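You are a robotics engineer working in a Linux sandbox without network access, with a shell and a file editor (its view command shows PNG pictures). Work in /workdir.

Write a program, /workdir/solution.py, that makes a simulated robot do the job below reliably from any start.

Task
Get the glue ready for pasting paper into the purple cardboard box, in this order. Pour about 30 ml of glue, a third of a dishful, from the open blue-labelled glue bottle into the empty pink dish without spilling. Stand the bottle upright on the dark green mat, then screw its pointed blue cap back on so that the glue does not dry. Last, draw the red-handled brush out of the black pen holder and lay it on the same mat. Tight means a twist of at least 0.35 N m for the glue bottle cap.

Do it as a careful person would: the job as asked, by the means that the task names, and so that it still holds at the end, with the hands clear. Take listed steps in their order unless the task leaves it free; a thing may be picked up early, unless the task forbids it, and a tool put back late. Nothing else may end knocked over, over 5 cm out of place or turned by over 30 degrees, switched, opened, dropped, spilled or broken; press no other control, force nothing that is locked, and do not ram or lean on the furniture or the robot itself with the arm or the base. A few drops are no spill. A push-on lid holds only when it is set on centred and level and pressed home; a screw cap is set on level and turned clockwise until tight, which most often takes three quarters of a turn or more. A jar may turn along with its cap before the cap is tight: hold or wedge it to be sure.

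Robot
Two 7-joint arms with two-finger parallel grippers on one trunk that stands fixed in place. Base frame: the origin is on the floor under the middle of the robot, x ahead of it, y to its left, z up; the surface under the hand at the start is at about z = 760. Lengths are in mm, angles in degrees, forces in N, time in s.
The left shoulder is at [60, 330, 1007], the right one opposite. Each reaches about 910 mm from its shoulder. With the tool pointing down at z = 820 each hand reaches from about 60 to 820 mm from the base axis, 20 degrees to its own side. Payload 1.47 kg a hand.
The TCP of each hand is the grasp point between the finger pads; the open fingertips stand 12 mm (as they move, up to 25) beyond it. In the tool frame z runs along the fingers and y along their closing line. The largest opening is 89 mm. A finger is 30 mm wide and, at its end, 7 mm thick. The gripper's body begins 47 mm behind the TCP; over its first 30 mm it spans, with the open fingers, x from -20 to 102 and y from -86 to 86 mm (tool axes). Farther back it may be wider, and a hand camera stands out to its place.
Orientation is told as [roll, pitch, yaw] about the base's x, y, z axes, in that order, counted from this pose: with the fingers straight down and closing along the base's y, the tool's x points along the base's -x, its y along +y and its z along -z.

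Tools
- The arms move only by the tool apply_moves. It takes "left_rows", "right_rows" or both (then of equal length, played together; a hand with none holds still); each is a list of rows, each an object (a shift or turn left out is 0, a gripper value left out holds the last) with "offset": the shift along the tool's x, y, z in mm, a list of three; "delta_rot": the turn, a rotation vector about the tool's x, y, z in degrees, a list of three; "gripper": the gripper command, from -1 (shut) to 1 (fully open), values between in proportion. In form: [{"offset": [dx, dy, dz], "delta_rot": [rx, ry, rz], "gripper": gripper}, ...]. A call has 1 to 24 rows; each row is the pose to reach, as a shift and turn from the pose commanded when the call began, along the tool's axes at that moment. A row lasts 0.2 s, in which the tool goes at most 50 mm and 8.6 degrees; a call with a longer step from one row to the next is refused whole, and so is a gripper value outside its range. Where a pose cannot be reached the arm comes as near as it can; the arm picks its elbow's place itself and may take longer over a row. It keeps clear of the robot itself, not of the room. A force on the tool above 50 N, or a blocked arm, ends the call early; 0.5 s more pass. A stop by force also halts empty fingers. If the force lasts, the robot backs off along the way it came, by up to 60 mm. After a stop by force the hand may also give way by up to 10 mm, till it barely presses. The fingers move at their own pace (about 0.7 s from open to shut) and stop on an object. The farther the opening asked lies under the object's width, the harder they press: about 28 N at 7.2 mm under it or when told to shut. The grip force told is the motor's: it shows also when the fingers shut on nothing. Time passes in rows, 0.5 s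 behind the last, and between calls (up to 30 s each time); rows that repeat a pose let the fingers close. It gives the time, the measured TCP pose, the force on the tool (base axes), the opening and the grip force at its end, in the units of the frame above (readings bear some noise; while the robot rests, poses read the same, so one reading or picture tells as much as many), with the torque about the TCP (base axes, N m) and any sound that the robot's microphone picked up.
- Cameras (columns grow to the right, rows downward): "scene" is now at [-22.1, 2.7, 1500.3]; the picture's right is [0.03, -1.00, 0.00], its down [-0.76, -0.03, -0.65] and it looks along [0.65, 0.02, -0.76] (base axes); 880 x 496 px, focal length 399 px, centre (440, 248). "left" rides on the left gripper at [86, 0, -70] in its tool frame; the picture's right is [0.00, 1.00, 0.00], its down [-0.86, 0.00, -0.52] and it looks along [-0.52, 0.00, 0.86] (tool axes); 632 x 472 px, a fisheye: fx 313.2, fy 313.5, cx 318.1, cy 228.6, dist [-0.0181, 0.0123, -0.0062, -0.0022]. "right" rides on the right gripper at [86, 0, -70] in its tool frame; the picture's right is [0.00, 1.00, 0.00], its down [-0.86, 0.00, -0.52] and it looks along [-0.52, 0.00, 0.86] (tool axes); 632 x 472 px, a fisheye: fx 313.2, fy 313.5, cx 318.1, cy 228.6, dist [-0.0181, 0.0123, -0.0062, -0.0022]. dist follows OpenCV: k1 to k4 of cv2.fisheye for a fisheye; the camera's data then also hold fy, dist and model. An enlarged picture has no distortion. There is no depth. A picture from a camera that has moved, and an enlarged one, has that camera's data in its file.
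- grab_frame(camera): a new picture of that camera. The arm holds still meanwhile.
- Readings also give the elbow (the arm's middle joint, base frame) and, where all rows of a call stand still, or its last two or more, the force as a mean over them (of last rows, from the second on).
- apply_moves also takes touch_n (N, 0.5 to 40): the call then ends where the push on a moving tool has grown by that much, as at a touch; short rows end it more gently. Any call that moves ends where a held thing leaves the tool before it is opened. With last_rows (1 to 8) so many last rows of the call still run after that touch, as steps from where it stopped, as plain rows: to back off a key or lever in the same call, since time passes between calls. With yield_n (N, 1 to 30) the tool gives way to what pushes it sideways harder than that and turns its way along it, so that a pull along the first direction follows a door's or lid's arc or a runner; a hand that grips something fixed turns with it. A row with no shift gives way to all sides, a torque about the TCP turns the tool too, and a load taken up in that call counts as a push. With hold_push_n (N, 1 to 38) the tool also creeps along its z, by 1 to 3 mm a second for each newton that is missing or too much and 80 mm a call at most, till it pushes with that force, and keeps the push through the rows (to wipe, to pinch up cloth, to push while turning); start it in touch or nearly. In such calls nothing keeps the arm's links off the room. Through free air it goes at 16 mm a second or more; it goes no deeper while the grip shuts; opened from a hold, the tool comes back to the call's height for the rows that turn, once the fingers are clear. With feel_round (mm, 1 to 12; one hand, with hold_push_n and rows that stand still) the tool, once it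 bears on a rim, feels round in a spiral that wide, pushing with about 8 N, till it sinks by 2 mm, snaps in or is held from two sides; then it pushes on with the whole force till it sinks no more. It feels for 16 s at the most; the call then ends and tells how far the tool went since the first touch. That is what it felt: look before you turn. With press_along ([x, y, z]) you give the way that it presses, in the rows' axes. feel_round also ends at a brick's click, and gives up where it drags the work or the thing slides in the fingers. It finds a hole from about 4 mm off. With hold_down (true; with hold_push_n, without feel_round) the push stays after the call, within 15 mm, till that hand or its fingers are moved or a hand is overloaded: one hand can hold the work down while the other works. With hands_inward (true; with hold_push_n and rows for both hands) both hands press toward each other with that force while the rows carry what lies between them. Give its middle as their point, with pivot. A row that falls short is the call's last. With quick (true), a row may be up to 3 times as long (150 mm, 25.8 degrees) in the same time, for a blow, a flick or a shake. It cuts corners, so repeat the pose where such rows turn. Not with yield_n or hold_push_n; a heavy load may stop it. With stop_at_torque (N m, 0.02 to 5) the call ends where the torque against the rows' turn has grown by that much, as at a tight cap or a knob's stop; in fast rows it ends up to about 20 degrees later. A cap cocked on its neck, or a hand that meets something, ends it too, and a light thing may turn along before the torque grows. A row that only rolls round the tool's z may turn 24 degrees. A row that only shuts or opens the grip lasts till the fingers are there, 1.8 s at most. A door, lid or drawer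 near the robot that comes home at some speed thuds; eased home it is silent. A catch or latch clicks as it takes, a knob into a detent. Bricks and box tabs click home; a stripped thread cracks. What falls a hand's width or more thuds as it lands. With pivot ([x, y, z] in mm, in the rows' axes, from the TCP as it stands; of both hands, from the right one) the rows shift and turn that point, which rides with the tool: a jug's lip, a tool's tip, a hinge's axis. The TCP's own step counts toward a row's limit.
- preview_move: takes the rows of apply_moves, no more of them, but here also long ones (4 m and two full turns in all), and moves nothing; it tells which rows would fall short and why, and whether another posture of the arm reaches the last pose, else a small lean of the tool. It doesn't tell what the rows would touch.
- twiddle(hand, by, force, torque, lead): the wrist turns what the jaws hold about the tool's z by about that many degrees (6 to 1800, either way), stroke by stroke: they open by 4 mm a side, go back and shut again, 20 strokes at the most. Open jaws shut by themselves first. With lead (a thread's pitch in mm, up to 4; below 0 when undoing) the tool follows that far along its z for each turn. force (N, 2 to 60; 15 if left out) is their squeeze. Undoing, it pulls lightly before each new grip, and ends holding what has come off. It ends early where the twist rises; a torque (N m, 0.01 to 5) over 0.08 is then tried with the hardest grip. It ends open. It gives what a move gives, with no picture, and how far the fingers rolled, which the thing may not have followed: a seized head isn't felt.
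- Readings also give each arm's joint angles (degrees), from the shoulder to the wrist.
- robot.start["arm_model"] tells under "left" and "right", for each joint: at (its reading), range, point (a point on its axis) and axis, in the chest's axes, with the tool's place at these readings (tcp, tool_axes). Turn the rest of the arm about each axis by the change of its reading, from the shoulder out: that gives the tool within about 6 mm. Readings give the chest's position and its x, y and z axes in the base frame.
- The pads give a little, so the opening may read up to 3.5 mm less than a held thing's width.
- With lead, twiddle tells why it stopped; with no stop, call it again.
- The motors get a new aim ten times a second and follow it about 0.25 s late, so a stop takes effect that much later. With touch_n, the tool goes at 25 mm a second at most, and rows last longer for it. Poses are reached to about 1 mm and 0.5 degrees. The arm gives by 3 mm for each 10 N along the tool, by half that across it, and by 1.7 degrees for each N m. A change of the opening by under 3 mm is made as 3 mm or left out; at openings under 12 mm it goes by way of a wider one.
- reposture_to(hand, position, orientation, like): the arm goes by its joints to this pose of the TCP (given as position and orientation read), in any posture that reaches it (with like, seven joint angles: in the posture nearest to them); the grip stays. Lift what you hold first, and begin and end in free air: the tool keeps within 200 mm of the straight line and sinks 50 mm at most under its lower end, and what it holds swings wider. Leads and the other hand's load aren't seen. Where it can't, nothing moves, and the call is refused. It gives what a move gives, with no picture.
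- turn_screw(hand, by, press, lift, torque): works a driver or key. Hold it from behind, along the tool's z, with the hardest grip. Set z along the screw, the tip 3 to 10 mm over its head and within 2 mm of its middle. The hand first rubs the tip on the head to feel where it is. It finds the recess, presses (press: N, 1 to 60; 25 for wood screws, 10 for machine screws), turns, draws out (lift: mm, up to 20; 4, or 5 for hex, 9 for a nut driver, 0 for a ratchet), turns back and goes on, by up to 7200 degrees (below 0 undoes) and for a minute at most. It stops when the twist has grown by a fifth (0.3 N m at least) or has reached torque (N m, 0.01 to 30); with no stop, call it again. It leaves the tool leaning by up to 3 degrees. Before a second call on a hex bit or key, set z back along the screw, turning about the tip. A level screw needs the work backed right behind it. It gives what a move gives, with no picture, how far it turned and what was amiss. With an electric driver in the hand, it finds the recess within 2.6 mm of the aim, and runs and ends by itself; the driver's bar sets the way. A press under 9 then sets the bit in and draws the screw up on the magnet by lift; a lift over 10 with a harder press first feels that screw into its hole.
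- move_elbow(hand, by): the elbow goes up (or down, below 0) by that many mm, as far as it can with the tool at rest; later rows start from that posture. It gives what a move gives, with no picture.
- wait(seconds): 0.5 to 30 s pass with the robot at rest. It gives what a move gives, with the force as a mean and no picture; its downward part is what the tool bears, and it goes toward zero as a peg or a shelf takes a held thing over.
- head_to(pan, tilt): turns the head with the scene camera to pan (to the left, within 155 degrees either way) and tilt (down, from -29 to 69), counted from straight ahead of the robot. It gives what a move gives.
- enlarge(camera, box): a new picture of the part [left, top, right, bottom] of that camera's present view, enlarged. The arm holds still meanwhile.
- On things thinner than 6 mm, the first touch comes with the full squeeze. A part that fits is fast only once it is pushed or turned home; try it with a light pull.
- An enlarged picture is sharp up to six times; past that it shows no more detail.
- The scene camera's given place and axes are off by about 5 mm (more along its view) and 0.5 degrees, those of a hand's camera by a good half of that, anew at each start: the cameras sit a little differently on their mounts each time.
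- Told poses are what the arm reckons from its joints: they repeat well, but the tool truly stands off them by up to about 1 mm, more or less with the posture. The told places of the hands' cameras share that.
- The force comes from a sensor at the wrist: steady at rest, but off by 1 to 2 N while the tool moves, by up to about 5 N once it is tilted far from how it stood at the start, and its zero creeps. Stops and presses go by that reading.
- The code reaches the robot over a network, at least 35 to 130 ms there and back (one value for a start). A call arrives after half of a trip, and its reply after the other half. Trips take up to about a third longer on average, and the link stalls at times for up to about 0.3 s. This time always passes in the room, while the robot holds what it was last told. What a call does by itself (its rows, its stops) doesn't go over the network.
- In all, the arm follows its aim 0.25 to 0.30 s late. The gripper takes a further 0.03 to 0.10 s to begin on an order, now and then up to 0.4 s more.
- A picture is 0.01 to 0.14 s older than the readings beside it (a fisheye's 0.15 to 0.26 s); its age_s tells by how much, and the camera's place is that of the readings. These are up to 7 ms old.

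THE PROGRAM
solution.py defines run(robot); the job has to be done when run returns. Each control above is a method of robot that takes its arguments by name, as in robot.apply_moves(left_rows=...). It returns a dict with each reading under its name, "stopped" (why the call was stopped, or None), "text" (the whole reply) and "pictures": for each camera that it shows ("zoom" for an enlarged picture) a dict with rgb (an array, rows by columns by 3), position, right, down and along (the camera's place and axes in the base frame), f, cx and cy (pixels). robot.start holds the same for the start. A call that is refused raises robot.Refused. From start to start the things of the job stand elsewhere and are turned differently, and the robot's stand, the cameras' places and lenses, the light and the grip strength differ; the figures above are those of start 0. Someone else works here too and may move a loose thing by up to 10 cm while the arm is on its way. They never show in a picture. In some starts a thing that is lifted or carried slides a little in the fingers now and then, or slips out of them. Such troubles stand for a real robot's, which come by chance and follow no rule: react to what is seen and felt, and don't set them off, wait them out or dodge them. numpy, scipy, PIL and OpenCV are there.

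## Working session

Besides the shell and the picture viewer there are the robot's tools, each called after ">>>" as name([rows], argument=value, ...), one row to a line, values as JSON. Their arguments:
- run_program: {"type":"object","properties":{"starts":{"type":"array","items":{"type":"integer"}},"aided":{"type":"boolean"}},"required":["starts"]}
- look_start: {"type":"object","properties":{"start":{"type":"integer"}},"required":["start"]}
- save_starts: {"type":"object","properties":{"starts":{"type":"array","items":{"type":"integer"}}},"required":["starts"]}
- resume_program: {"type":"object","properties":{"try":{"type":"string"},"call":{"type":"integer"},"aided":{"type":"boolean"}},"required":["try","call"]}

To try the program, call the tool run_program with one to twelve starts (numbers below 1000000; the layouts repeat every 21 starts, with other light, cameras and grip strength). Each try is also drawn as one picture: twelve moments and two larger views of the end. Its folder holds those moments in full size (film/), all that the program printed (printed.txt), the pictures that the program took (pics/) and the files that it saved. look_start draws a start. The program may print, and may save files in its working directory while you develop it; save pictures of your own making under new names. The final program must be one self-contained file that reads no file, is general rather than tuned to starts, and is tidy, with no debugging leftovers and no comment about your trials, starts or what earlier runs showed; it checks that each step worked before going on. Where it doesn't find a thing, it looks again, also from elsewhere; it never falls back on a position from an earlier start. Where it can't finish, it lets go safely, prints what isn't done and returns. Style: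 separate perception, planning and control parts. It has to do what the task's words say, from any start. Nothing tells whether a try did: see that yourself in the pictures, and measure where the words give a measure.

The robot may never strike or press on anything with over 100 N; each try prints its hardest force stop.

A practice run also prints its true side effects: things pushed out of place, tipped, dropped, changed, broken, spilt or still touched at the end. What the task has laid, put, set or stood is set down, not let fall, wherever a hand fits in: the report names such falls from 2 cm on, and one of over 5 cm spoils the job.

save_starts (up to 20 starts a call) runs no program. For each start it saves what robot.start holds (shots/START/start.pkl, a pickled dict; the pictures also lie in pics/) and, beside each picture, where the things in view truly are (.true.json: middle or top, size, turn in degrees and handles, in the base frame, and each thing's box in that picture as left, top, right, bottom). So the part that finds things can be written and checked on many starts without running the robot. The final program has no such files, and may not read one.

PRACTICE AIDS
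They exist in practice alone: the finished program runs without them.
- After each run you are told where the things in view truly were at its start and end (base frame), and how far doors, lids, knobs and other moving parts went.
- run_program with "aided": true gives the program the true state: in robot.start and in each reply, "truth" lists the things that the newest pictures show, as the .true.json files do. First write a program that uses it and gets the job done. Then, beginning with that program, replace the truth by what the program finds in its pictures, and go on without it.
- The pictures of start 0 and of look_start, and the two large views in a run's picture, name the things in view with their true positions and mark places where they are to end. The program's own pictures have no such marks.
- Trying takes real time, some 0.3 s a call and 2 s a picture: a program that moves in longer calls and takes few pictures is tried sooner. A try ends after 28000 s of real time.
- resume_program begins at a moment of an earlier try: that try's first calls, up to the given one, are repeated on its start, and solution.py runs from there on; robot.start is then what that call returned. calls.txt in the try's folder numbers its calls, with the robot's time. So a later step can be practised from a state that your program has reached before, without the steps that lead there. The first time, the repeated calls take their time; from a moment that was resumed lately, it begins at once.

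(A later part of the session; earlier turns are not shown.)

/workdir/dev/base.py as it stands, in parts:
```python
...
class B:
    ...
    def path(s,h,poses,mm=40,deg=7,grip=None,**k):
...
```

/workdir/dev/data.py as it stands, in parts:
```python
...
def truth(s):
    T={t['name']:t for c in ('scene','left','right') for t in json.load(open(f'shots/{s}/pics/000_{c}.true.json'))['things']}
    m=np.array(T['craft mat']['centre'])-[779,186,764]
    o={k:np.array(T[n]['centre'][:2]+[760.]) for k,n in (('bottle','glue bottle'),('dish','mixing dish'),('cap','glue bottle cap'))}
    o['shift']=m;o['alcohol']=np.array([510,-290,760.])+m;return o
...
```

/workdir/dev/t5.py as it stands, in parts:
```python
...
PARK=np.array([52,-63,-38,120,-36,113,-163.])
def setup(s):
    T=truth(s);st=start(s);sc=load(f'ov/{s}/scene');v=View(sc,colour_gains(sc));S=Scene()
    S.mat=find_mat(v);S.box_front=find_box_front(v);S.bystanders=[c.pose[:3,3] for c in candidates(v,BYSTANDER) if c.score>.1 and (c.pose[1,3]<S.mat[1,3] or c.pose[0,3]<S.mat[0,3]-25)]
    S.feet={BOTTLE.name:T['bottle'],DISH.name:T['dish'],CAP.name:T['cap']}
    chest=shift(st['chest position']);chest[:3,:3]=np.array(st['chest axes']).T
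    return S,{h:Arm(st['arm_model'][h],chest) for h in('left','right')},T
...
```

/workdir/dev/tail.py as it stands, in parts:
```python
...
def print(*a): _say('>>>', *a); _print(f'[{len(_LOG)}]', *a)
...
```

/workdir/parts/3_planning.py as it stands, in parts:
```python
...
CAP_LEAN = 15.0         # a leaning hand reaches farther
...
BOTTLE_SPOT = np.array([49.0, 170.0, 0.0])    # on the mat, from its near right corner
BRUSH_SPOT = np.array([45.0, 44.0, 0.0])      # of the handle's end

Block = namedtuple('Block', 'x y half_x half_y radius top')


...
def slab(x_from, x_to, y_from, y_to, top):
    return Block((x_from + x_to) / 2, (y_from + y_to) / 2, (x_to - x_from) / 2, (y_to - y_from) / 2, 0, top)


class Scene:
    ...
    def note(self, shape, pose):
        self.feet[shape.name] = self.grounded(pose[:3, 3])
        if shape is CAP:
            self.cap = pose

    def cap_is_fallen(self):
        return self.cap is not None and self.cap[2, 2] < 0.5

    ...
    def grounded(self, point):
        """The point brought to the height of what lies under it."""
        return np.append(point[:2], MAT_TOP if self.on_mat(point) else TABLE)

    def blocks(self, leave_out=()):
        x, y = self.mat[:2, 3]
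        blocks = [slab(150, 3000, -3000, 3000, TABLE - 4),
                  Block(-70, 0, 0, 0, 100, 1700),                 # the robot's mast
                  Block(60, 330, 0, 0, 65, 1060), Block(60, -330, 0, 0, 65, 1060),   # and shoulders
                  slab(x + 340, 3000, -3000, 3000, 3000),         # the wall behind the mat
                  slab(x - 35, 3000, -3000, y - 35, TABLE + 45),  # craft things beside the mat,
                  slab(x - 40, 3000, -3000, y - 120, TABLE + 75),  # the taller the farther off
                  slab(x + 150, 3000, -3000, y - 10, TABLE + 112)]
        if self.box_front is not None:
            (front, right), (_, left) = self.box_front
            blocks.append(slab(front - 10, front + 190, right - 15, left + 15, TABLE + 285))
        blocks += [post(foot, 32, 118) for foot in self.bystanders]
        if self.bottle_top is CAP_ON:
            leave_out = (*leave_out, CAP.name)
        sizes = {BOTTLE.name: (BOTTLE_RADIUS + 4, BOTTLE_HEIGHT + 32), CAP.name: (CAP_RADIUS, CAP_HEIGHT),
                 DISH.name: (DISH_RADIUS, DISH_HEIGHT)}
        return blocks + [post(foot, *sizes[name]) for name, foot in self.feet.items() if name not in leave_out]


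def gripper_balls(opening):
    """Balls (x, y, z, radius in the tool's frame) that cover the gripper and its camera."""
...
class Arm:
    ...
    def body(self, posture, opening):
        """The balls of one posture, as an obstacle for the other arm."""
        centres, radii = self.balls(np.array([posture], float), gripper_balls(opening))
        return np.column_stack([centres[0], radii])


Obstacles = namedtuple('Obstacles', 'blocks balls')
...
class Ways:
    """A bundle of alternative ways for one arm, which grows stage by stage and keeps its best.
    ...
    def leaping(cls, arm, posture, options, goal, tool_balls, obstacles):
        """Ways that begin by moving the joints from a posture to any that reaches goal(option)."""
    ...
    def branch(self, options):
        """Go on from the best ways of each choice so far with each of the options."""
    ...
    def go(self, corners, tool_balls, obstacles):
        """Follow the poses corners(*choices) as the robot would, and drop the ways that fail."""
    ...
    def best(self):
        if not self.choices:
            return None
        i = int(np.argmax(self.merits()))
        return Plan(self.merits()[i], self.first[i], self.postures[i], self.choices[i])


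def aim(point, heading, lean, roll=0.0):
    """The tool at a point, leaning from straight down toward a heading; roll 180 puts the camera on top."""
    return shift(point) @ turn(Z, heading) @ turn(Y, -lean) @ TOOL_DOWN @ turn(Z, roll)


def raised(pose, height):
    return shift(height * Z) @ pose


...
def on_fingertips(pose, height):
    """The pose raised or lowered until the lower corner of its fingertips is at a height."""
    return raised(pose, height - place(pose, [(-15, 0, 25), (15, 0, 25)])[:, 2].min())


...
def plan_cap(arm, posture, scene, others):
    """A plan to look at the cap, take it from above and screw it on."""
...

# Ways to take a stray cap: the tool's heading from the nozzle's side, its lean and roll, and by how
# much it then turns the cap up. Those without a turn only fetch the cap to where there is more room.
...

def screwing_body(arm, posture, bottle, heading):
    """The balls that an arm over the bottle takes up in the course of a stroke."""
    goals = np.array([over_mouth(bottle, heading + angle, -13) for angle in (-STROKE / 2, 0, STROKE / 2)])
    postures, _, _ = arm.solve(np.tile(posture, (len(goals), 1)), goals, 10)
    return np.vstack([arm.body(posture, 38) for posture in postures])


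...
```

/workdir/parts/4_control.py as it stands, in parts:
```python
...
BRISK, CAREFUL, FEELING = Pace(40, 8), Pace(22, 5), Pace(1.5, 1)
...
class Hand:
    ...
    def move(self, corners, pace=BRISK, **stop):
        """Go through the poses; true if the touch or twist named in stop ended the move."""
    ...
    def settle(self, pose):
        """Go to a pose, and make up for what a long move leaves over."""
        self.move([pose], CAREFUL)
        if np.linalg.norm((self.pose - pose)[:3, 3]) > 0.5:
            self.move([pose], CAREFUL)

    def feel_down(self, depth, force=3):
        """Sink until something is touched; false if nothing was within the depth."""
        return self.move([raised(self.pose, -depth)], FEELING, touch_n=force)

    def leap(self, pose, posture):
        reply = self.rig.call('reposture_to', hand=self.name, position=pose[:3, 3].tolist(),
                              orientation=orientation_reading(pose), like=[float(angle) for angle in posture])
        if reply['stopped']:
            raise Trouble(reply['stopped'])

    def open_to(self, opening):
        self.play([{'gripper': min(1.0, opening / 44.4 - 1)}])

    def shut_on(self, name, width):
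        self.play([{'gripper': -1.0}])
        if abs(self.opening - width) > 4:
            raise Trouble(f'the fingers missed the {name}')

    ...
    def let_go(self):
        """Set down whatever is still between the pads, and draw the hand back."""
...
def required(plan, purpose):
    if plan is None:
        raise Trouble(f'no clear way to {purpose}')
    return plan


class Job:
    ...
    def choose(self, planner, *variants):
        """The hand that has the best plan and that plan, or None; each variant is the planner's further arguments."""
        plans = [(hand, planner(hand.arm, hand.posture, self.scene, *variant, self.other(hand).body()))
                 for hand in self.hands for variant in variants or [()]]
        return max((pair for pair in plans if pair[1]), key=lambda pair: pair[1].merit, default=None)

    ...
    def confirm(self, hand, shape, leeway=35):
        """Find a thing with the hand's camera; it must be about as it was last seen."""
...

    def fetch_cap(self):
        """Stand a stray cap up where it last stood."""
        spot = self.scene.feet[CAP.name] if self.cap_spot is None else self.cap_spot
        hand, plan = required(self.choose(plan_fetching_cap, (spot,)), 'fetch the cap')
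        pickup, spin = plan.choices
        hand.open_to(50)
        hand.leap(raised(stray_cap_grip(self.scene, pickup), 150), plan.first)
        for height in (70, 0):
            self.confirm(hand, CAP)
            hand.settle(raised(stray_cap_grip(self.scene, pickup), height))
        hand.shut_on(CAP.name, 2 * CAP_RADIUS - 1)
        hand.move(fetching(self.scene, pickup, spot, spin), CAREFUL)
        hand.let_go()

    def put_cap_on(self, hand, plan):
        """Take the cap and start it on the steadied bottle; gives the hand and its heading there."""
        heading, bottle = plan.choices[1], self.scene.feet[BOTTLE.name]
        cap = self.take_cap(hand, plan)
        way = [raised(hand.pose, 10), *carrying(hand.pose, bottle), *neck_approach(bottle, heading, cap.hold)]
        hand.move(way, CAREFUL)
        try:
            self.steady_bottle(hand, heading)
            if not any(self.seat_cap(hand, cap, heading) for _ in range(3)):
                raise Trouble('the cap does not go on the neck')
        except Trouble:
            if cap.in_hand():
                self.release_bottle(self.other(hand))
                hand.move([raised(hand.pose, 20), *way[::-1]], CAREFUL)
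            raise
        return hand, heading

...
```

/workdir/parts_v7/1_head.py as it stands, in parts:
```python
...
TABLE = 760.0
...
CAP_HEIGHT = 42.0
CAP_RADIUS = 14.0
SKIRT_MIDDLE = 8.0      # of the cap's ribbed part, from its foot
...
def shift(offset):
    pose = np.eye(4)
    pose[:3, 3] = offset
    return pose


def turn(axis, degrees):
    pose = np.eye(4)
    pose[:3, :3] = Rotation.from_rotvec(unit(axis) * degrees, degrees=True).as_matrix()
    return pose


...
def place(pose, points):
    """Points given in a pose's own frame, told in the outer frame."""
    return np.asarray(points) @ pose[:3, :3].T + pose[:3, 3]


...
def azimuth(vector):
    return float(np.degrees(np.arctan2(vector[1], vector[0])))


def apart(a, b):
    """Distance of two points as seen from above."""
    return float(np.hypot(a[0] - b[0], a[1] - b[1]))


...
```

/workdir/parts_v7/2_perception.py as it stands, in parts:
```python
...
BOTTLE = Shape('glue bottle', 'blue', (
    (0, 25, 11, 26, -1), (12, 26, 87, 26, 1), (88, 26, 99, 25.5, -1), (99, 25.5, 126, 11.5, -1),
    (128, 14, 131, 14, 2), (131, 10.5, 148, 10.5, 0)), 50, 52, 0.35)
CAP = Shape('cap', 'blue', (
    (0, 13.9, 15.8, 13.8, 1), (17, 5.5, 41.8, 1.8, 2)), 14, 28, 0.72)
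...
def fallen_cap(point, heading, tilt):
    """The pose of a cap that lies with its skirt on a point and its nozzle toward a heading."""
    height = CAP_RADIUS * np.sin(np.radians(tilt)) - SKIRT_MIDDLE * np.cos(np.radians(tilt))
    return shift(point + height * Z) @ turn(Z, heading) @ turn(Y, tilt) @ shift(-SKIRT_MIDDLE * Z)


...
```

```bash
cd /workdir && ls runs/035_start252 runs/035_start252/pics | head -120; tail -30 runs/035_start252/calls.txt; cat runs/035_start252/printed.txt; cat dev/tail.py; cat dev/verify.py
```

```text
runs/035_start252:
calls.txt
film
film.png
pics
printed.txt
solution.py

runs/035_start252/pics:
000_left.json
000_left.png
000_right.json
000_right.png
000_scene.json
000_scene.png
003_left.json
003_left.png
007_left.json
007_left.png
010_right.json
010_right.png
014_right.json
014_right.png
017_scene.json
017_scene.png
018_zoom.json
018_zoom.png
019_zoom.json
019_zoom.png
020_zoom.json
020_zoom.png
025_left.json
025_left.png
026_zoom.json
026_zoom.png
030_left.json
030_left.png
036_left.json
036_left.png
041_left.json
041_left.png
043_left.json
043_left.png
048_left.json
048_left.png
050_left.json
050_left.png
051_zoom.json
051_zoom.png
063_left.json
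063_left.png
065_left.json
065_left.png
066_zoom.json
066_zoom.png
078_left.json
078_left.png
080_left.json
080_left.png
081_zoom.json
081_zoom.png
091_left.json
091_left.png
094_left.json
094_left.png
095_zoom.json
095_zoom.png
098_left.json
098_left.png
102_left.json
102_left.png
105_left.json
105_left.png
115_scene.json
115_scene.png
116_zoom.json
116_zoom.png
117_zoom.json
117_zoom.png
118_zoom.json
118_zoom.png
121_scene.json
121_scene.png
122_zoom.json
122_zoom.png
123_zoom.json
123_zoom.png
124_zoom.json
124_zoom.png
129_left.json
129_left.png
130_zoom.json
130_zoom.png
133_left.json
133_left.png
134_zoom.json
134_zoom.png
140_left.json
140_left.png
142_zoom.json
142_zoom.png
151_scene.json
151_scene.png
152_zoom.json
152_zoom.png
153_zoom.json
153_zoom.png
154_zoom.json
154_zoom.png
155_zoom.json
155_zoom.png
160_scene.json
160_scene.png
161_zoom.json
161_zoom.png
162_zoom.json
162_zoom.png
163_zoom.json
163_zoom.png
164_zoom.json
203 265.1 s enlarge
204 267.1 s apply_moves
205 267.9 s apply_moves
206 269.0 s head_to
207 270.1 s wait
208 270.1 s grab_frame
209 271.2 s enlarge
210 271.8 s enlarge
211 272.0 s enlarge
212 272.6 s enlarge
213 275.0 s apply_moves
214 275.8 s apply_moves
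215 276.9 s head_to
216 277.9 s wait
217 278.0 s grab_frame
218 278.7 s enlarge
219 279.4 s enlarge
220 279.5 s enlarge
221 280.0 s enlarge
222 282.6 s apply_moves
223 283.4 s apply_moves
224 284.5 s head_to
225 285.6 s wait
226 285.6 s grab_frame
227 286.8 s enlarge
228 287.4 s enlarge
229 287.5 s enlarge
230 288.1 s enlarge
231 290.3 s apply_moves
232 291.1 s apply_moves
Trouble: stopped in row 19 (left hand): the held thing left the tool; the commanded pose is now the measured one
Trouble: no clear way to fetch the cap
Trouble: no clear way to fetch the cap
Trouble: no clear way to fetch the cap
Trouble: no clear way to fetch the cap
Trouble: no clear way to fetch the cap
Trouble: no clear way to fetch the cap
Trouble: no clear way to fetch the cap
Trouble: no clear way to fetch the cap
Trouble: no clear way to fetch the cap
Trouble: no clear way to fetch the cap
Trouble: no clear way to fetch the cap
Trouble: no clear way to fetch the cap
Not done: screw the cap on; lay the brush on the mat


# ---- dev logging
import pickle, time as _time, traceback
np.set_printoptions(precision=1, suppress=True, linewidth=220)
_LOG = []
_TR = {}
_KEY = {'glue bottle': 'B', 'mixing dish': 'D', 'glue bottle cap': 'C', 'glue brush': 'R'}
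_OUT = []
def _say(*a): _OUT.append(' '.join(map(str, (f'[{len(_LOG)}]',) + a)))
_print = print
def print(*a): _say('>>>', *a); _print(f'[{len(_LOG)}]', *a)
class _Proxy:
    def __init__(s, r): s._r = r; s.start = r.start; s.Refused = r.Refused; s._note(r.start)
    def _note(s, r):
        for t in r.get('truth') or []:
            if t['name'] in _KEY: _TR[_KEY[t['name']]] = t
    def __getattr__(s, n):
        def f(**k):
            r = getattr(s._r, n)(**k); s._note(r)
            _LOG.append((n, k, {a: b for a, b in r.items() if a != 'pictures'}))
            if r.get('stopped') and 'asked' not in r['stopped']: _say('STOP', r['stopped'][:150])
            for line in r.get('text', '').split('\n'):
                if any(w in line for w in ('sound', 'hear', 'microphone', 'felt', 'first touch')): _say('TEXT', line[:200])
            return r
        return f
def _tru(k):
    t = _TR.get(k); return t and (t['centre'], t['tilt'])
def _wrap(owner, name, show):
    g = globals(); f = getattr(owner, name) if owner else g[name]
    def w(*a, **k):
        t = _time.time(); r = f(*a, **k); m = show(r, *a)
        if m is not None: _say(name, m, '(%.0fs)' % (_time.time() - t) if _time.time() - t > 20 else '')
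        return r
    setattr(owner, name, w) if owner else g.__setitem__(name, w)
_K2 = {'glue bottle': 'B', 'dish': 'D', 'cap': 'C'}
def _hold(h): return f'{h[:3,3]} lean {np.degrees(np.arctan2(h[0,2],-h[2,2])):.1f}'
def _p(r): return None if r is None else r[:3,3]
_wrap(Camera, 'find', lambda r, c, v, sh, *a: f'{c.name} {sh.name} {_p(r)} {"" if r is None or r[2,2]>.9 else "FALLEN az %.0f"%azimuth(r[:3,2])} true {_tru(_K2[sh.name])}')
_wrap(Camera, 'correct', lambda r, c, e: f'{e}')
_wrap(Job, 'choose', lambda r, j, why, *a: r and f'{why.__name__}: {r[0].name} merit {r[1].merit:.2f} {r[1].choices} {r[1].first.round()}')
_wrap(None, 'required', lambda r, p, why: f'{why}: merit {r.merit:.2f} {r.choices} {r.first.round()}' if isinstance(r, Plan) else None)
_wrap(Job, 'steps_done', lambda r, j: f'{r} t={j.rig.readings["clock"]}')
_wrap(None, 'fit_held', lambda r, v, sh, *a: f'{sh.name} {_hold(r.pose)} score {r.score:.2f}')
_wrap(None, 'glue_in_dish', lambda r, v, d: f'{r:.1f} share {glue_share(v, d):.3f}')
_wrap(None, 'find_mat_corner', lambda r, v, m: f'{r} mat {m[:2,3]}')
_wrap(None, 'mount_offset', lambda r, v, p: f'{r[0]} {r[1]:.2f}')
_wrap(None, 'rod_from_strokes', lambda r, *a: f'{r.end} {r.direction*100} {r.length:.0f} true {_tru("R")}')
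_wrap(None, 'find_brush', lambda r, *a: f'{r and (r.end, r.direction*100, round(r.length))} true {_tru("R")}')
_wrap(Job, 'take_bottle', lambda r, *a: f'weight {r[1]:.2f}')
_wrap(Job, 'find_neck', lambda r, *a: f'{r} true {_tru("B")}')
_wrap(Job, 'seat_cap', lambda r, j, h, *a: f'{r} {h.reading("wrist_torque")[2]:.2f}')
_wrap(None, 'first_portion', lambda r, *a: f'-> {r.tilt:.1f}')
_wrap(None, 'next_portion', lambda r, *a: f'-> {r.tilt:.1f} dry {r.dry}')
_wrap(Load, 'follow', lambda r, l: f'{l.name} {r} tilt {angle_between((l.hand.pose @ l.hold)[:3,2], Z):.1f} middle {place(l.hand.pose @ l.hold, (74 if l.name != "cap" else 21) * Z)} true {_tru(_K2[l.name])}')
_wrap(Hand, 'feel_down', lambda r, h, *a: f'{r} {h.pose[:3,3]} F {h.reading("ft_force")}')
_wrap(Hand, 'shut_on', lambda r, h, n, w: f'{n} {h.opening} {h.pose[:3,3]} F {h.reading("ft_force")} {_tru("C") if n=="cap" else ""}')
_wrap(Job, 'tighten', lambda r, j, h, *a: f'{[x[2][h.name+"_wrist_torque"][2] for x in _LOG[-16:] if x[0]=="wait"]} {_tru("C")}')
_run = run
def run(robot):
    try:
        _run(_Proxy(robot))
    except Exception:
        print(traceback.format_exc())
    pickle.dump(_LOG, open('log.pkl', 'wb'))
    open('dev.txt', 'w').write('\n'.join(_OUT) + '\n')
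"""verify.py RUN : pool height from the head's last zooms of the dish, and a montage of dish / cap / mat at the end"""
import sys;sys.path.insert(0,'dev');from level import *
tiles=[]
for d in sorted(glob.glob(f'runs/{sys.argv[1]}*'),key=lambda r:int(r.split('start')[1])):
    s=int(d.split('start')[1]);T=data.truth(s%21);spot=T['shift']+[667,137,765+150]
    P=sorted(glob.glob(d+'/pics/*_zoom.png'),key=lambda p:-int(p.split('/')[-1].split('_')[0]));D=[];C=B=None
    for p in P:
        j=json.load(open(p[:-4]+'.json'))
        if j['position'][2]<1380: continue
        j['rgb']=np.zeros((496,880,3),np.uint8);v=View(j,np.ones(3));wide=880/v.scale(T['dish'])
        mid=lambda q:np.abs(v.project(q)-[440,248]).max()<150
        if wide<700 and mid(T['dish']+35*Z): D.append(p)
        if wide<700 and C is None and mid(spot): C=p
        if B is None: B=p
    m=[measure(p,T['dish']) for p in D[:3]];z=np.median([x[2] for x in m])
    print(s,'pool z',[round(float(x[2]),1) for x in m],'-> %.0f ml'%np.interp(z,(11,14.5,15.5,16.5,18,21),(16,27,30,33,38,49)))
    sq=lambda p,w:cv2.resize(cv2.imread(p)[:,440-w:440+w],(int(w*2*200/496),200),interpolation=cv2.INTER_AREA)
    t=np.hstack([sq(D[0],200),sq(C,150),sq(B,420)]);cv2.putText(t,str(s),(2,16),0,.6,(0,255,255),2);tiles.append(t)
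tiles+=[tiles[0]*0]*(-len(tiles)%3)
cv2.imwrite('view/a.png',np.vstack([np.hstack(tiles[i:i+3]) for i in range(0,len(tiles),3)]))
```

```bash
cd /workdir && sed -n 138,162p runs/035_start252/calls.txt; python3 -c "
import cv2,numpy as np
ims=[cv2.imread(f'runs/035_start252/pics/{n}.png') for n in ('151_scene','154_zoom','155_zoom','153_zoom')]
cv2.imwrite('view/c252.png',np.vstack([np.hstack(ims[:2]),np.hstack(ims[2:])]))"; cat dev/twin2.py | head -80; python3 dev/verify.py 035 && cp view/a.png view/end35.png
```

```text
138 215.4 s enlarge
139 215.6 s enlarge
140 216.0 s enlarge
141 218.6 s apply_moves
142 219.4 s apply_moves
143 220.5 s head_to
144 221.7 s wait
145 221.7 s grab_frame
146 222.6 s enlarge
147 223.1 s enlarge
148 223.3 s enlarge
149 223.7 s enlarge
150 226.2 s apply_moves
151 227.0 s apply_moves
152 228.0 s head_to
153 229.1 s wait
154 229.2 s grab_frame
155 230.0 s enlarge
156 230.4 s enlarge
157 230.5 s enlarge
158 230.9 s enlarge
159 233.0 s apply_moves
160 233.8 s apply_moves
161 234.9 s head_to
162 235.9 s wait

_PLAN={(360.4, -154.6, 1101.6): [82.6, 85.6, 88.6, 91.6], (413.1, -207.1, 1075.8): [84.5, 87.5, 90.5], (410.6, -212.7, 1097.8): [84.0, 87.0, 90.0], (427.8, -176.4, 1053.7): [84.5, 87.5, 90.5], (353.3, -169.0, 1110.7): [84.5, 87.5, 89.3, 90.0], (340.7, -193.0, 1143.2): [83.3, 86.3, 89.3], (380.8, -262.7, 1058.7): [82.6, 85.6, 88.6, 89.5], (393.2, -244.4, 1052.7): [83.3, 86.3, 89.3], (415.5, -202.0, 1091.3): [84.5, 87.5, 89.4], (419.6, -195.1, 1040.3): [84.5, 87.5, 89.4], (366.2, -138.7, 1102.8): [84.5, 87.5, 90.3], (382.8, -259.7, 1065.8): [84.5, 87.5, 90.5]}
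def _pp(self,hand,bottle,weight,style):
    p=np.array(self.rig.robot.start['right_position']);tilts=_PLAN[min(_PLAN,key=lambda k:np.linalg.norm(p-k))]
    hold=bottle.check()
    view,dish=self.confirm(hand,DISH,150)
    dish=dish-85*turn(Z,style[0])[:3,0]
    hand.move([looking_over(dish,style,hold)],CAREFUL)
    for t in tilts:
        hold=bottle.check();hand.rest(1.5)
        way=tipping(dish,style,t,hold);hand.move(way,CAREFUL);hand.rest(5);hand.move(way[-2::-1],CAREFUL);hand.rest(3);hand.move([looking_over(dish,style,hold)],CAREFUL);hand.rest(4)
    hand.camera.view();print(tilts);bottle.width=1000;raise SystemError
Job.pour_portions=_pp
def run(robot):
    try: Job(_Proxy(robot)).work()
    except SystemError: pass
    open('dev.txt', 'w').write('\n'.join(_OUT) + '\n')
245 pool z [16.8, 16.7, 16.7] -> 34 ml
246 pool z [16.4, 16.4, 16.4] -> 33 ml
247 pool z [16.0, 16.2, 15.9] -> 32 ml
248 pool z [16.7, 16.8, 16.8] -> 34 ml
249 pool z [15.0, 14.8, 14.8] -> 28 ml
250 pool z [15.8, 16.0, 15.9] -> 31 ml
251 pool z [14.9, 15.1, 15.2] -> 29 ml
252 pool z [14.5, 14.6, 14.3] -> 27 ml
253 pool z [14.9, 15.0, 15.0] -> 28 ml
254 pool z [11.6, 11.4, 11.2] -> 17 ml[ WARN:0@7.846] global loadsave.cpp:275 findDecoder imread_(''): can't open/read file: check file path/integrity
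Traceback (most recent call last):
  File "/workdir/dev/verify.py", line 18, in <module>
    t=np.hstack([sq(D[0],200),sq(C,150),sq(B,420)]);cv2.putText(t,str(s),(2,16),0,.6,(0,255,255),2);tiles.append(t)
                              ~~^^^^^^^
  File "/workdir/dev/verify.py", line 17, in <lambda>
    sq=lambda p,w:cv2.resize(cv2.imread(p)[:,440-w:440+w],(int(w*2*200/496),200),interpolation=cv2.INTER_AREA)
                             ~~~~~~~~~~~~~^^^^^^^^^^^^^^^
TypeError: 'NoneType' object is not subscriptable
```

View /workdir/view/c252.png

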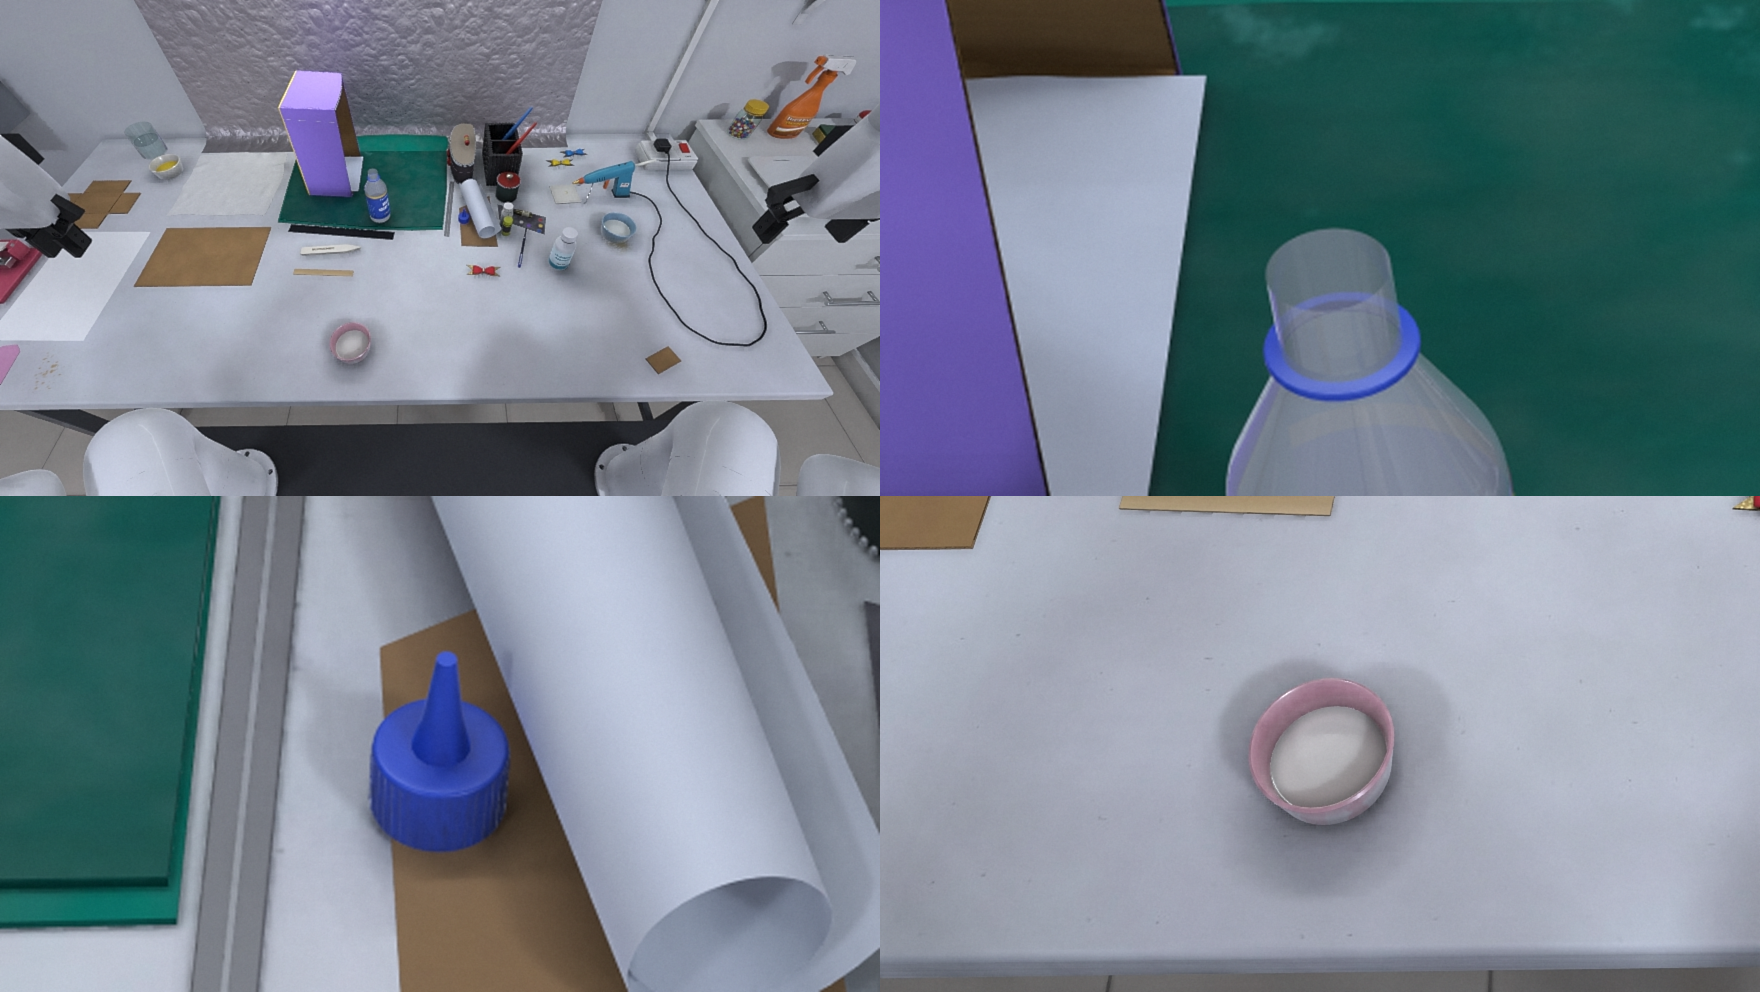

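```bash
cd /workdir && cat dev/data.py | head -50; python3 - <<'E'
import sys;sys.path.insert(0,'dev')
import data,numpy as np
np.set_printoptions(precision=0,suppress=True)
for s in range(21):
    T=data.truth(s);print(s,{k:(v[:2]-T['shift'][:2]) for k,v in T.items() if k in('cap','dish','bottle')},T['shift'])
E
grep -l "left the tool" runs/0{27,29,30,31,35,36}*/printed.txt | while read f; do echo $f; grep -h "Trouble" $f | cut -c1-110 | uniq | head -4; done
```

```text
import json,cv2,numpy as np,pickle,glob
def load(path):
    p=json.load(open(path.replace('.png','')+'.json'));p['rgb']=cv2.imread(path.replace('.png','')+'.png')[:,:,::-1].copy();return p
def truth(s):
    T={t['name']:t for c in ('scene','left','right') for t in json.load(open(f'shots/{s}/pics/000_{c}.true.json'))['things']}
    m=np.array(T['craft mat']['centre'])-[779,186,764]
    o={k:np.array(T[n]['centre'][:2]+[760.]) for k,n in (('bottle','glue bottle'),('dish','mixing dish'),('cap','glue bottle cap'))}
    o['shift']=m;o['alcohol']=np.array([510,-290,760.])+m;return o
def start(s): return pickle.load(open(f'shots/{s}/start.pkl','rb'))
0 {'bottle': array([530.,  39.]), 'dish': array([304., 167.]), 'cap': array([ 380., -130.])} [0. 0. 0.]
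1 {'bottle': array([421., 162.]), 'dish': array([369.,   6.]), 'cap': array([ 380., -130.])} [0. 0. 0.]
2 {'bottle': array([344., -56.]), 'dish': array([240., 209.]), 'cap': array([ 380., -131.])} [  0. -99.   0.]
3 {'bottle': array([298., -24.]), 'dish': array([338., 107.]), 'cap': array([ 380., -130.])} [   0. -100.    0.]
4 {'bottle': array([530.,  72.]), 'dish': array([345.,  93.]), 'cap': array([ 380., -130.])} [0. 0. 0.]
5 {'bottle': array([409., 121.]), 'dish': array([352., 280.]), 'cap': array([ 380., -130.])} [ 50. -50.   0.]
6 {'bottle': array([291., -57.]), 'dish': array([358., 131.]), 'cap': array([ 380., -130.])} [  0. -50.   0.]
7 {'bottle': array([510.,  40.]), 'dish': array([413., 258.]), 'cap': array([ 380., -130.])} [50.  0.  0.]
8 {'bottle': array([ 306., -133.]), 'dish': array([254., 238.]), 'cap': array([ 380., -131.])} [ 50. -49.   0.]
9 {'bottle': array([497.,  37.]), 'dish': array([400., 242.]), 'cap': array([ 380., -131.])} [ 50. -49.   0.]
10 {'bottle': array([ 445., -210.]), 'dish': array([318., 274.]), 'cap': array([ 380., -131.])} [  0. -49.   0.]
11 {'bottle': array([530.,  95.]), 'dish': array([360.,   3.]), 'cap': array([ 380., -130.])} [  0. -50.   0.]
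12 {'bottle': array([476., 116.]), 'dish': array([319., 124.]), 'cap': array([ 380., -130.])} [  50. -100.    0.]
13 {'bottle': array([537.,  54.]), 'dish': array([277., -66.]), 'cap': array([ 380., -130.])} [ 50. -50.   0.]
14 {'bottle': array([287., -34.]), 'dish': array([321., 316.]), 'cap': array([ 380., -131.])} [  0. -49.   0.]
15 {'bottle': array([398.,  15.]), 'dish': array([358., 325.]), 'cap': array([ 380., -130.])} [  0. -50.   0.]
16 {'bottle': array([360.,   9.]), 'dish': array([320., 146.]), 'cap': array([ 380., -130.])} [50.  0.  0.]
17 {'bottle': array([311., -28.]), 'dish': array([422., 147.]), 'cap': array([ 380., -130.])} [0. 0. 0.]
18 {'bottle': array([ 311., -105.]), 'dish': array([411., 292.]), 'cap': array([ 380., -131.])} [  0. -99.   0.]
19 {'bottle': array([411., -45.]), 'dish': array([283., 204.]), 'cap': array([ 380., -130.])} [  0. -50.   0.]
20 {'bottle': array([433., 111.]), 'dish': array([329.,  72.]), 'cap': array([ 380., -130.])} [  0. -50.   0.]
runs/029_start223/printed.txt
Trouble: stopped in row 10 (left hand): the held thing left the tool; the commanded pose is now the measured o
runs/035_start249/printed.txt
Trouble: stopped in row 9 (left hand): the held thing left the tool; the commanded pose is now the measured on
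Trouble: stopped in row 20 (right hand): the held thing left the tool; the commanded pose is now the measured 
runs/035_start250/printed.txt
Trouble: stopped in row 5 (left hand): the held thing left the tool; the commanded pose is now the measured on
runs/035_start252/printed.txt
Trouble: stopped in row 19 (left hand): the held thing left the tool; the commanded pose is now the measured o
Trouble: no clear way to fetch the cap
runs/035_start254/printed.txt
Trouble: the glue bottle has slipped
Trouble: too little glue comes out
Trouble: the glue bottle has slipped
Trouble: stopped in row 3 (right hand): the held thing left the tool; the commanded pose is now the measured o
```

```bash
cd /workdir && cp -r parts parts_v8 && python3 - <<'E'
import re
p='parts/3_planning.py';s=open(p).read()
old=s[s.index("# Ways to take a stray cap:"):s.index("def screwing_body(")]
new='''# Ways to take a stray cap: the tool's heading from the nozzle's side, its lean and roll, and by how much it then
# turns the cap up. Those without a turn take it by the nozzle and only bring it to where there is more room.
Pickup = namedtuple('Pickup', 'heading lean roll righting')
RIGHTING_PICKUPS = (Pickup(0, 32, 0, 90), Pickup(0, 56, 180, 90))
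FALLEN_PICKUPS = tuple(Pickup(0, lean, roll, 0) for lean in (0, 20) for roll in (0, 180))
UPRIGHT_PICKUPS = tuple(Pickup(heading, lean, 180, 0) for heading in range(-180, 180, 30) for lean in (CAP_LEAN, 45))
CapPart = namedtuple('CapPart', 'height width opening')
SKIRT, NOZZLE = CapPart(SKIRT_MIDDLE, 2 * CAP_RADIUS - 1, 50), CapPart(CAP_HEIGHT - 2, 6.5, 22)


def part_taken(pickup):
    return SKIRT if pickup.righting else NOZZLE


def stray_cap_grip(scene, pickup):
    point, heading = place(scene.cap, part_taken(pickup).height * Z), azimuth(-scene.cap[:3, 2]) + pickup.heading
    grip = aim(point, heading, pickup.lean, pickup.roll) @ shift(-(14 if pickup.righting else 20) * Z)
    return on_fingertips(grip, scene.feet[CAP.name][2] + (2.5 if scene.cap_is_fallen() else 19.5))


def fetching(scene, pickup, spot, spin):
    """Poses that lift the stray cap, turn it toward upright and bring it to a spot."""
    grip, skirt = stray_cap_grip(scene, pickup), place(scene.cap, SKIRT_MIDDLE * Z)
    lift = 55 if pickup.righting else 95

    def on_the_way(part, height):
        turned = turn(Z, part * spin) @ turn(np.cross(scene.cap[:3, 2], Z) + 1e-6 * X, part * pickup.righting)
        return on_fingertips(shift(skirt + part * (spot - skirt)) @ turned @ shift(-skirt) @ grip, spot[2] + height)

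    return [raised(grip, lift), on_the_way(0.5, lift + 5), on_the_way(1, 75), on_the_way(1, 32)]


def plan_fetching_cap(arm, posture, scene, pickups, spot, others):
    """A plan to take a cap that has fallen over or is hemmed in, and set it down on a spot.

    Fingers that go for the nozzle are slim enough to feel their way down between the craft things.
    """
    balls, around = gripper_balls(part_taken(pickups[0]).opening), Obstacles(scene.blocks([CAP.name]), others)
    wide = balls if pickups[0].righting else balls[balls[:, 2] < -50]
    ways = Ways.leaping(arm, posture, pickups, lambda pickup: raised(stray_cap_grip(scene, pickup), 150), balls, around)
    ways.go(lambda pickup: [raised(stray_cap_grip(scene, pickup), 5)], balls,
            Obstacles(scene.blocks([CAP.name, CRAFT_THINGS]), others))
    ways.go(lambda pickup: [raised(stray_cap_grip(scene, pickup), height) for height in (5, 55)], wide, around)
    ways.branch(range(-210, 211, 30))
    return ways.go(lambda pickup, spin: fetching(scene, pickup, spot, spin), balls, around).best()


'''
s=s.replace(old,new)
old=s[s.index("                  slab(x + 340, 3000, -3000, 3000, 3000), "):s.index("        if self.box_front is not None:")]
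new='''                  slab(x + 340, 3000, -3000, 3000, 3000)]         # the wall behind the mat
        if CRAFT_THINGS not in leave_out:
            blocks += [slab(x + ahead, 3000, -3000, y - aside, TABLE + height) for ahead, aside, height in CRAFT_ROOM]
'''
s=s.replace(old,new)
s=s.replace('''BRUSH_SPOT = np.array([45.0, 44.0, 0.0])      # of the handle's end
''','''BRUSH_SPOT = np.array([45.0, 44.0, 0.0])      # of the handle's end
CRAFT_THINGS = 'craft things'                 # to the right of the mat
CRAFT_ROOM = ((-35, 35, 45), (-40, 120, 75), (150, 10, 112))    # from how far ahead and aside they are how tall
''')
open(p,'w').write(s)
p='parts/4_control.py';s=open(p).read()
old=s[s.index("    def fetch_cap(self):"):s.index("    def put_cap_on(")]
new='''    def fetch_cap(self):
        """Bring a stray cap back to where it last stood, and stand it up on the way if there is room."""
        scene = self.scene
        spot = scene.feet[CAP.name] if self.cap_spot is None else self.cap_spot
        families = (RIGHTING_PICKUPS, FALLEN_PICKUPS) if scene.cap_is_fallen() else (UPRIGHT_PICKUPS,)
        choices = (self.choose(plan_fetching_cap, (pickups, spot)) for pickups in families)
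        hand, plan = required(next(filter(None, choices), None), 'fetch the cap')
        pickup, spin = plan.choices
        hand.open_to(part_taken(pickup).opening)
        hand.leap(raised(stray_cap_grip(scene, pickup), 150), plan.first)
        for height in (80, 50):
            self.confirm(hand, CAP)
            hand.settle(raised(stray_cap_grip(scene, pickup), height))
        if hand.feel_down(50):
            hand.move([raised(hand.pose, 2)])
        hand.shut_on(CAP.name, part_taken(pickup).width)
        hand.move(fetching(scene, pickup, spot, spin), CAREFUL)
        hand.let_go()

'''
s=s.replace(old,new);open(p,'w').write(s)
E
dev/mk.sh; grep -l "plan_fetching_cap" dev/*.py; cat dev/base.py
```

```text
1797 solution.py
dev/t21.py
import numpy as np, cv2, pickle, time
from scipy.spatial.transform import Rotation as Rot
np.set_printoptions(precision=1,suppress=True,linewidth=200)
R0=np.diag([-1.,1,-1]); Z=np.array([0,0,1.])
def ori(o): return Rot.from_euler('xyz',o,degrees=True).as_matrix()@R0
def rpy(R): return [float(v) for v in Rot.from_matrix(R@R0).as_euler('xyz',degrees=True)]
def rot(axis,deg):
    a=np.asarray(axis,float);return Rot.from_rotvec(a/np.linalg.norm(a)*np.radians(deg)).as_matrix()
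def side(psi,phi):
    z=np.array([np.cos(np.radians(phi)),0,-np.sin(np.radians(phi))]);x=np.array([np.sin(np.radians(phi)),0,np.cos(np.radians(phi))])
    return rot([0,0,1],psi)@np.c_[x,np.cross(z,x),z]
def proj(p,X):
    d=np.asarray(X,float)-p['position'];x,y,z=d@p['right'],d@p['down'],d@p['along']
    if p.get('model')=='fisheye':
        r=np.hypot(x,y);t=np.arctan2(r,z);k=p['dist'];td=t*(1+k[0]*t**2+k[1]*t**4+k[2]*t**6+k[3]*t**8)
        return np.array([p['cx']+p['f']*td*x/r,p['cy']+p['fy']*td*y/r])
    return np.array([p['cx']+p['f']*x/z,p['cy']+p['f']*y/z])
class B:
    def __init__(s,robot):
        s.r=robot;s.last=robot.start;s.log=[];s.cmd={h:s.pose(h) for h in('left','right')};s.cam={}
        s.cam.update(robot.start.get('pictures',{}));s.truth={};s.tr(robot.start)
    def tr(s,r):
        for t in r.get('truth') or []: s.truth[t['name']]=t
    def pose(s,h): return np.array(s.last[h+'_position']),ori(s.last[h+'_orientation'])
    def call(s,n,**k):
        r=getattr(s.r,n)(**k)
        if 'left_position' in r: s.last=r
        s.tr(r)
        s.log.append((n,k,{a:b for a,b in r.items() if a!='pictures'}));pickle.dump(s.log,open('log.pkl','wb'))
        return r
    def show(s,h,tag=''):
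        r=s.last;print(len(s.log),tag,'t',r['clock'],h,r[h+'_position'],r[h+'_orientation'],'F',r[h+'_ft_force'],'T',r[h+'_wrist_torque'],'open',r[h+'_opening'],r[h+'_finger_force'],'q',r[h+'_joint angles'],'stop',r['stopped'],[ (k,v) for k,v in r.items() if 'sound' in k or 'hear' in k])
    def path(s,h,poses,mm=40,deg=7,grip=None,**k):
        p,R=s.cmd[h];way=[]
        for p1,R1 in poses:
            p1=np.array(p1,float);w=Rot.from_matrix(R1@R.T).as_rotvec()
            n=max(1,int(np.ceil(max(np.linalg.norm(p1-p)/mm,np.degrees(np.linalg.norm(w))/deg))))
            way+=[(p+(p1-p)*i/n,Rot.from_rotvec(w*i/n).as_matrix()@R) for i in range(1,n+1)];p,R=p1,R1
        for i in range(0,len(way),24):
            p,R=s.cmd[h];rows=[{'offset':(R.T@(a-p)).tolist(),'delta_rot':Rot.from_matrix(R.T@b).as_rotvec(degrees=True).tolist()} for a,b in way[i:i+24]]
            if grip is not None: rows[0]['gripper']=grip
            r=s.call('apply_moves',**{h+'_rows':rows},**k)
            s.cmd[h]=way[i:i+24][-1]
            if r['stopped'] or np.linalg.norm(s.pose(h)[0]-s.cmd[h][0])>6:
                print('STOP',r['stopped'],r['text'].split('head pan')[1].split('\n')[1:]);s.cmd[h]=s.pose(h);return r
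        return r
    def grip(s,h,g): return s.call('apply_moves',**{h+'_rows':[{'gripper':g}]})
    def repost(s,h,p,R,like=None):
        r=s.call('reposture_to',hand=h,position=[float(v) for v in p],orientation=rpy(R),**({'like':[float(v) for v in like]} if like is not None else {}));s.cmd[h]=(np.array(p,float),R);return r
    def grab(s,c):
        s.cam[c]=s.call('grab_frame',camera=c)['pictures'][c];return s.cam[c]
    def zoom(s,c,X,w):
        u,v=proj(s.cam[c],X);H,W=s.cam[c]['rgb'].shape[:2];u=np.clip(u,w,W-w);v=np.clip(v,w,H-w);return s.call('enlarge',camera=c,box=[float(u-w),float(v-w),float(u+w),float(v+w)])['pictures']['zoom']
```

```bash
cd /workdir && cat dev/t21.py; nproc
```

```text
import sys;sys.path.insert(0,'dev')
from t5 import *
def sh(p): return 'NONE' if p is None else '%.2f %s'%(p.merit,p.choices)
mode=sys.argv[1]
rng=np.random.default_rng(1)
for s in map(int,sys.argv[2:]):
    S,A,T=setup(s);S.mat[:2,3]=T['shift'][:2]+[626,-35];S.feet[BOTTLE.name]=b=place(S.mat,BOTTLE_SPOT)
    O={'left':A['right'].body(PARK,89),'right':A['left'].body(PARK,89)}
    if mode=='main':
        p=plan_cap(A['left'],PARK,S,O['left']);o=f'{s} {T["shift"][:2]} cap {sh(p)}'
        if p:
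            h=p.choices[-1];L=A['left'];q=L.solve(np.array([p.last]),neck_approach(b,h)[1][None],10)[0][0]
            o+=' steady '+sh(plan_steadying(A['right'],PARK,S,L.body(q,28),screwing_body(L,q,b,h)))
        S.bottle_top=CAP_ON;o+=' tight '+sh(plan_tightening(A['left'],PARK,S,O['left']))
        d=np.array([0,.5,-.866]);S.brush=Rod(np.array([816,-207,851])+T['shift']-99*d,d,120)
        for roll in (0,180): o+=' brush '+sh(plan_brush(A['right'],PARK,S,roll,O['right']))
        print(o,flush=True)
    if mode=='fallen':
        for k in range(8):
            while 1:
                p=T['cap']+(b-T['cap'])*rng.uniform(0,1)+np.append(rng.normal(0,60,2),0)
                if apart(p,b)>50 and apart(p,T['dish'])>60: break
            p=S.grounded(p);h=rng.uniform(-180,180);S.note(CAP,fallen_cap(p,h,115))
            print(s,p-T['shift'],round(h),'db %.0f dd %.0f'%(apart(p,b),apart(p,T['dish'])),*[n[0]+' '+sh(plan_fetching_cap(A[n],PARK,S,T['cap'],O[n])) for n in A],flush=True)
    if mode=='lying':
        S.bottle_top=CAP_ON
        for k in range(6):
            p=place(S.mat,(rng.uniform(-120,60),rng.uniform(-60,60),3));h=rng.uniform(-70,90);d=turn(Z,h)[:3,0];S.brush=Rod(p,d,120)
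            print(s,place(np.linalg.inv(S.mat),p),round(h),*[n[0]+' '+sh(plan_brush(A[n],PARK,S,r,O[n])) for n in A for r in (0,180)],flush=True)
    if mode=='upright':
        for k in range(10):
            while 1:
                p=b+np.append(rng.normal(0,70,2),0)-[60,20,0]
                if apart(p,b)>50 and apart(p,T['dish'])>60: break
            p=S.grounded(p);S.note(CAP,shift(p))
            print(s,p-b,'db %.0f'%(apart(p,b)),*[n[0]+' '+sh(plan_cap(A[n],PARK,S,O[n]))[:4]+' '+sh(plan_fetching_cap(A[n],PARK,S,T['cap'],O[n]))[:4] for n in A],flush=True)
2
```

```bash
cd /workdir && cat dev/t5.py | head -30; cat > dev/t53.py <<'E'
import sys;sys.path.insert(0,'dev')
from t5 import *
rng=np.random.default_rng(int(sys.argv[1]));res=[]
for s in map(int,sys.argv[2:]):
    S,A,T=setup(s);S.mat[:2,3]=T['shift'][:2]+[626,-35];S.feet[BOTTLE.name]=b=place(S.mat,BOTTLE_SPOT)
    O={'left':A['right'].body(PARK,89),'right':A['left'].body(PARK,89)}
    for k in range(14):
        while 1:
            p=T['cap']+(b-T['cap'])*rng.uniform(0.3,1)+np.append(rng.normal(0,110,2),0)
            x,y,_=place(np.linalg.inv(S.mat),p);(f,r),(_,l)=S.box_front
            if apart(p,b)>45 and apart(p,T['dish'])>60 and not(p[0]>f-15 and r-15<p[1]<l+15) and all(apart(p,q)>45 for q in S.bystanders) and x<280: break
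        p=S.grounded(p);h=rng.uniform(-180,180);fallen=rng.random()<.6
        S.note(CAP,fallen_cap(p,h,115) if fallen else shift(p));how=None
        if not fallen and any(plan_cap(A[n],PARK,S,O[n]) for n in A): how='direct'
        else:
            for nm,fam in ((('right',RIGHTING_PICKUPS),('pluckF',FALLEN_PICKUPS)) if fallen else (('pluckU',UPRIGHT_PICKUPS),)):
                if any(plan_fetching_cap(A[n],PARK,S,fam,T['cap'],O[n]) for n in A): how=nm;break
        print(s,'mat xy %.0f %.0f'%(x,y),'fallen %d'%h if fallen else 'up','db %.0f'%apart(p,b),how,flush=True)
E
(python3 dev/t53.py 1 0 2 5 12 > /tmp/a.txt 2>&1 &) ; time python3 dev/t53.py 2 7 10 13 18 > /tmp/b.txt 2>&1; sleep 10; cat /tmp/a.txt /tmp/b.txt | awk '{print $NF}' | sort | uniq -c; grep -h -E "None|pluck" /tmp/a.txt /tmp/b.txt
```

```text
import sys,time;sys.path.insert(0,'dev')
from data import *
exec(''.join(open(f).read() for f in sorted(glob.glob('parts/[123]*.py'))))
np.set_printoptions(precision=0,suppress=True,linewidth=200)
PARK=np.array([52,-63,-38,120,-36,113,-163.])
def setup(s):
    T=truth(s);st=start(s);sc=load(f'ov/{s}/scene');v=View(sc,colour_gains(sc));S=Scene()
    S.mat=find_mat(v);S.box_front=find_box_front(v);S.bystanders=[c.pose[:3,3] for c in candidates(v,BYSTANDER) if c.score>.1 and (c.pose[1,3]<S.mat[1,3] or c.pose[0,3]<S.mat[0,3]-25)]
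    S.feet={BOTTLE.name:T['bottle'],DISH.name:T['dish'],CAP.name:T['cap']}
    chest=shift(st['chest position']);chest[:3,:3]=np.array(st['chest axes']).T
    return S,{h:Arm(st['arm_model'][h],chest) for h in('left','right')},T
if __name__=='__main__':
  for s in map(int,sys.argv[1:]):
    S,A,T=setup(s);print(s,S.mat[:2,3]-T['shift'][:2],round(azimuth(S.mat[:,0]),1),(S.box_front-T['shift'][:2]).ravel(),len(S.bystanders),min(round(apart(b,T['alcohol'])) for b in S.bystanders),'bottle',T['bottle'][:2],'dish',T['dish'][:2])
    for h,o in(('left','right'),('right','left')):
        t=time.time();oth=A[o].body(PARK,89)
        w=ways_to_bottle(A[h],PARK,S,oth);n1=len(w.choices);add_pour(w,S,NOMINAL_HOLD,oth);n2=len(w.choices);add_landing(w,S,NOMINAL_HOLD,oth);p=w.best()
        print('   ',h,n1,n2,len(w.choices),p and '%.2f %.2f %s %s'%(p.merit,w.room[np.argmax(w.merits())],p.first,p.choices),'%.1fs'%(time.time()-t))
     18 None
     31 direct
     12 pluckF
      6 pluckU
     45 right
0 mat xy 39 116 fallen 161 db 55 pluckF
0 mat xy 58 43 fallen 103 db 127 pluckF
0 mat xy 182 -42 up db 250 pluckU
0 mat xy 105 98 fallen -14 db 91 None
0 mat xy -259 101 fallen 135 db 315 pluckF
2 mat xy 8 -21 fallen -27 db 195 pluckF
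2 mat xy 47 236 fallen 15 db 66 None
2 mat xy 94 130 fallen -44 db 60 None
2 mat xy 33 109 up db 63 pluckU
2 mat xy -14 -11 fallen -4 db 192 pluckF
5 mat xy -18 -45 fallen -35 db 226 pluckF
5 mat xy -35 -106 fallen 169 db 288 pluckF
5 mat xy 67 268 fallen 145 db 100 pluckF
5 mat xy 221 137 up db 175 None
5 mat xy -17 -61 up db 240 pluckU
5 mat xy 8 22 fallen -89 db 154 pluckF
12 mat xy 2 167 up db 47 None
12 mat xy 74 123 fallen 117 db 53 None
12 mat xy 21 -44 up db 216 pluckU
12 mat xy 33 67 fallen 41 db 105 None
7 mat xy 33 35 fallen -39 db 136 None
7 mat xy 260 -24 fallen -141 db 287 None
7 mat xy 225 66 up db 204 None
7 mat xy 75 83 up db 91 pluckU
10 mat xy -57 -29 fallen -142 db 226 pluckF
13 mat xy 96 -50 fallen -148 db 225 None
13 mat xy 78 95 fallen -86 db 80 None
13 mat xy -72 -71 fallen -124 db 270 pluckF
13 mat xy 97 166 up db 48 None
13 mat xy 153 166 fallen 170 db 104 None
13 mat xy 123 123 up db 88 pluckU
18 mat xy 63 214 up db 46 None
18 mat xy -160 -180 fallen -96 db 408 None
18 mat xy 205 205 up db 160 None
18 mat xy -34 -91 fallen -172 db 274 pluckF
18 mat xy 79 -180 fallen -154 db 351 None
real	0m43.996s
user	0m43.273s
sys	0m0.111s
```

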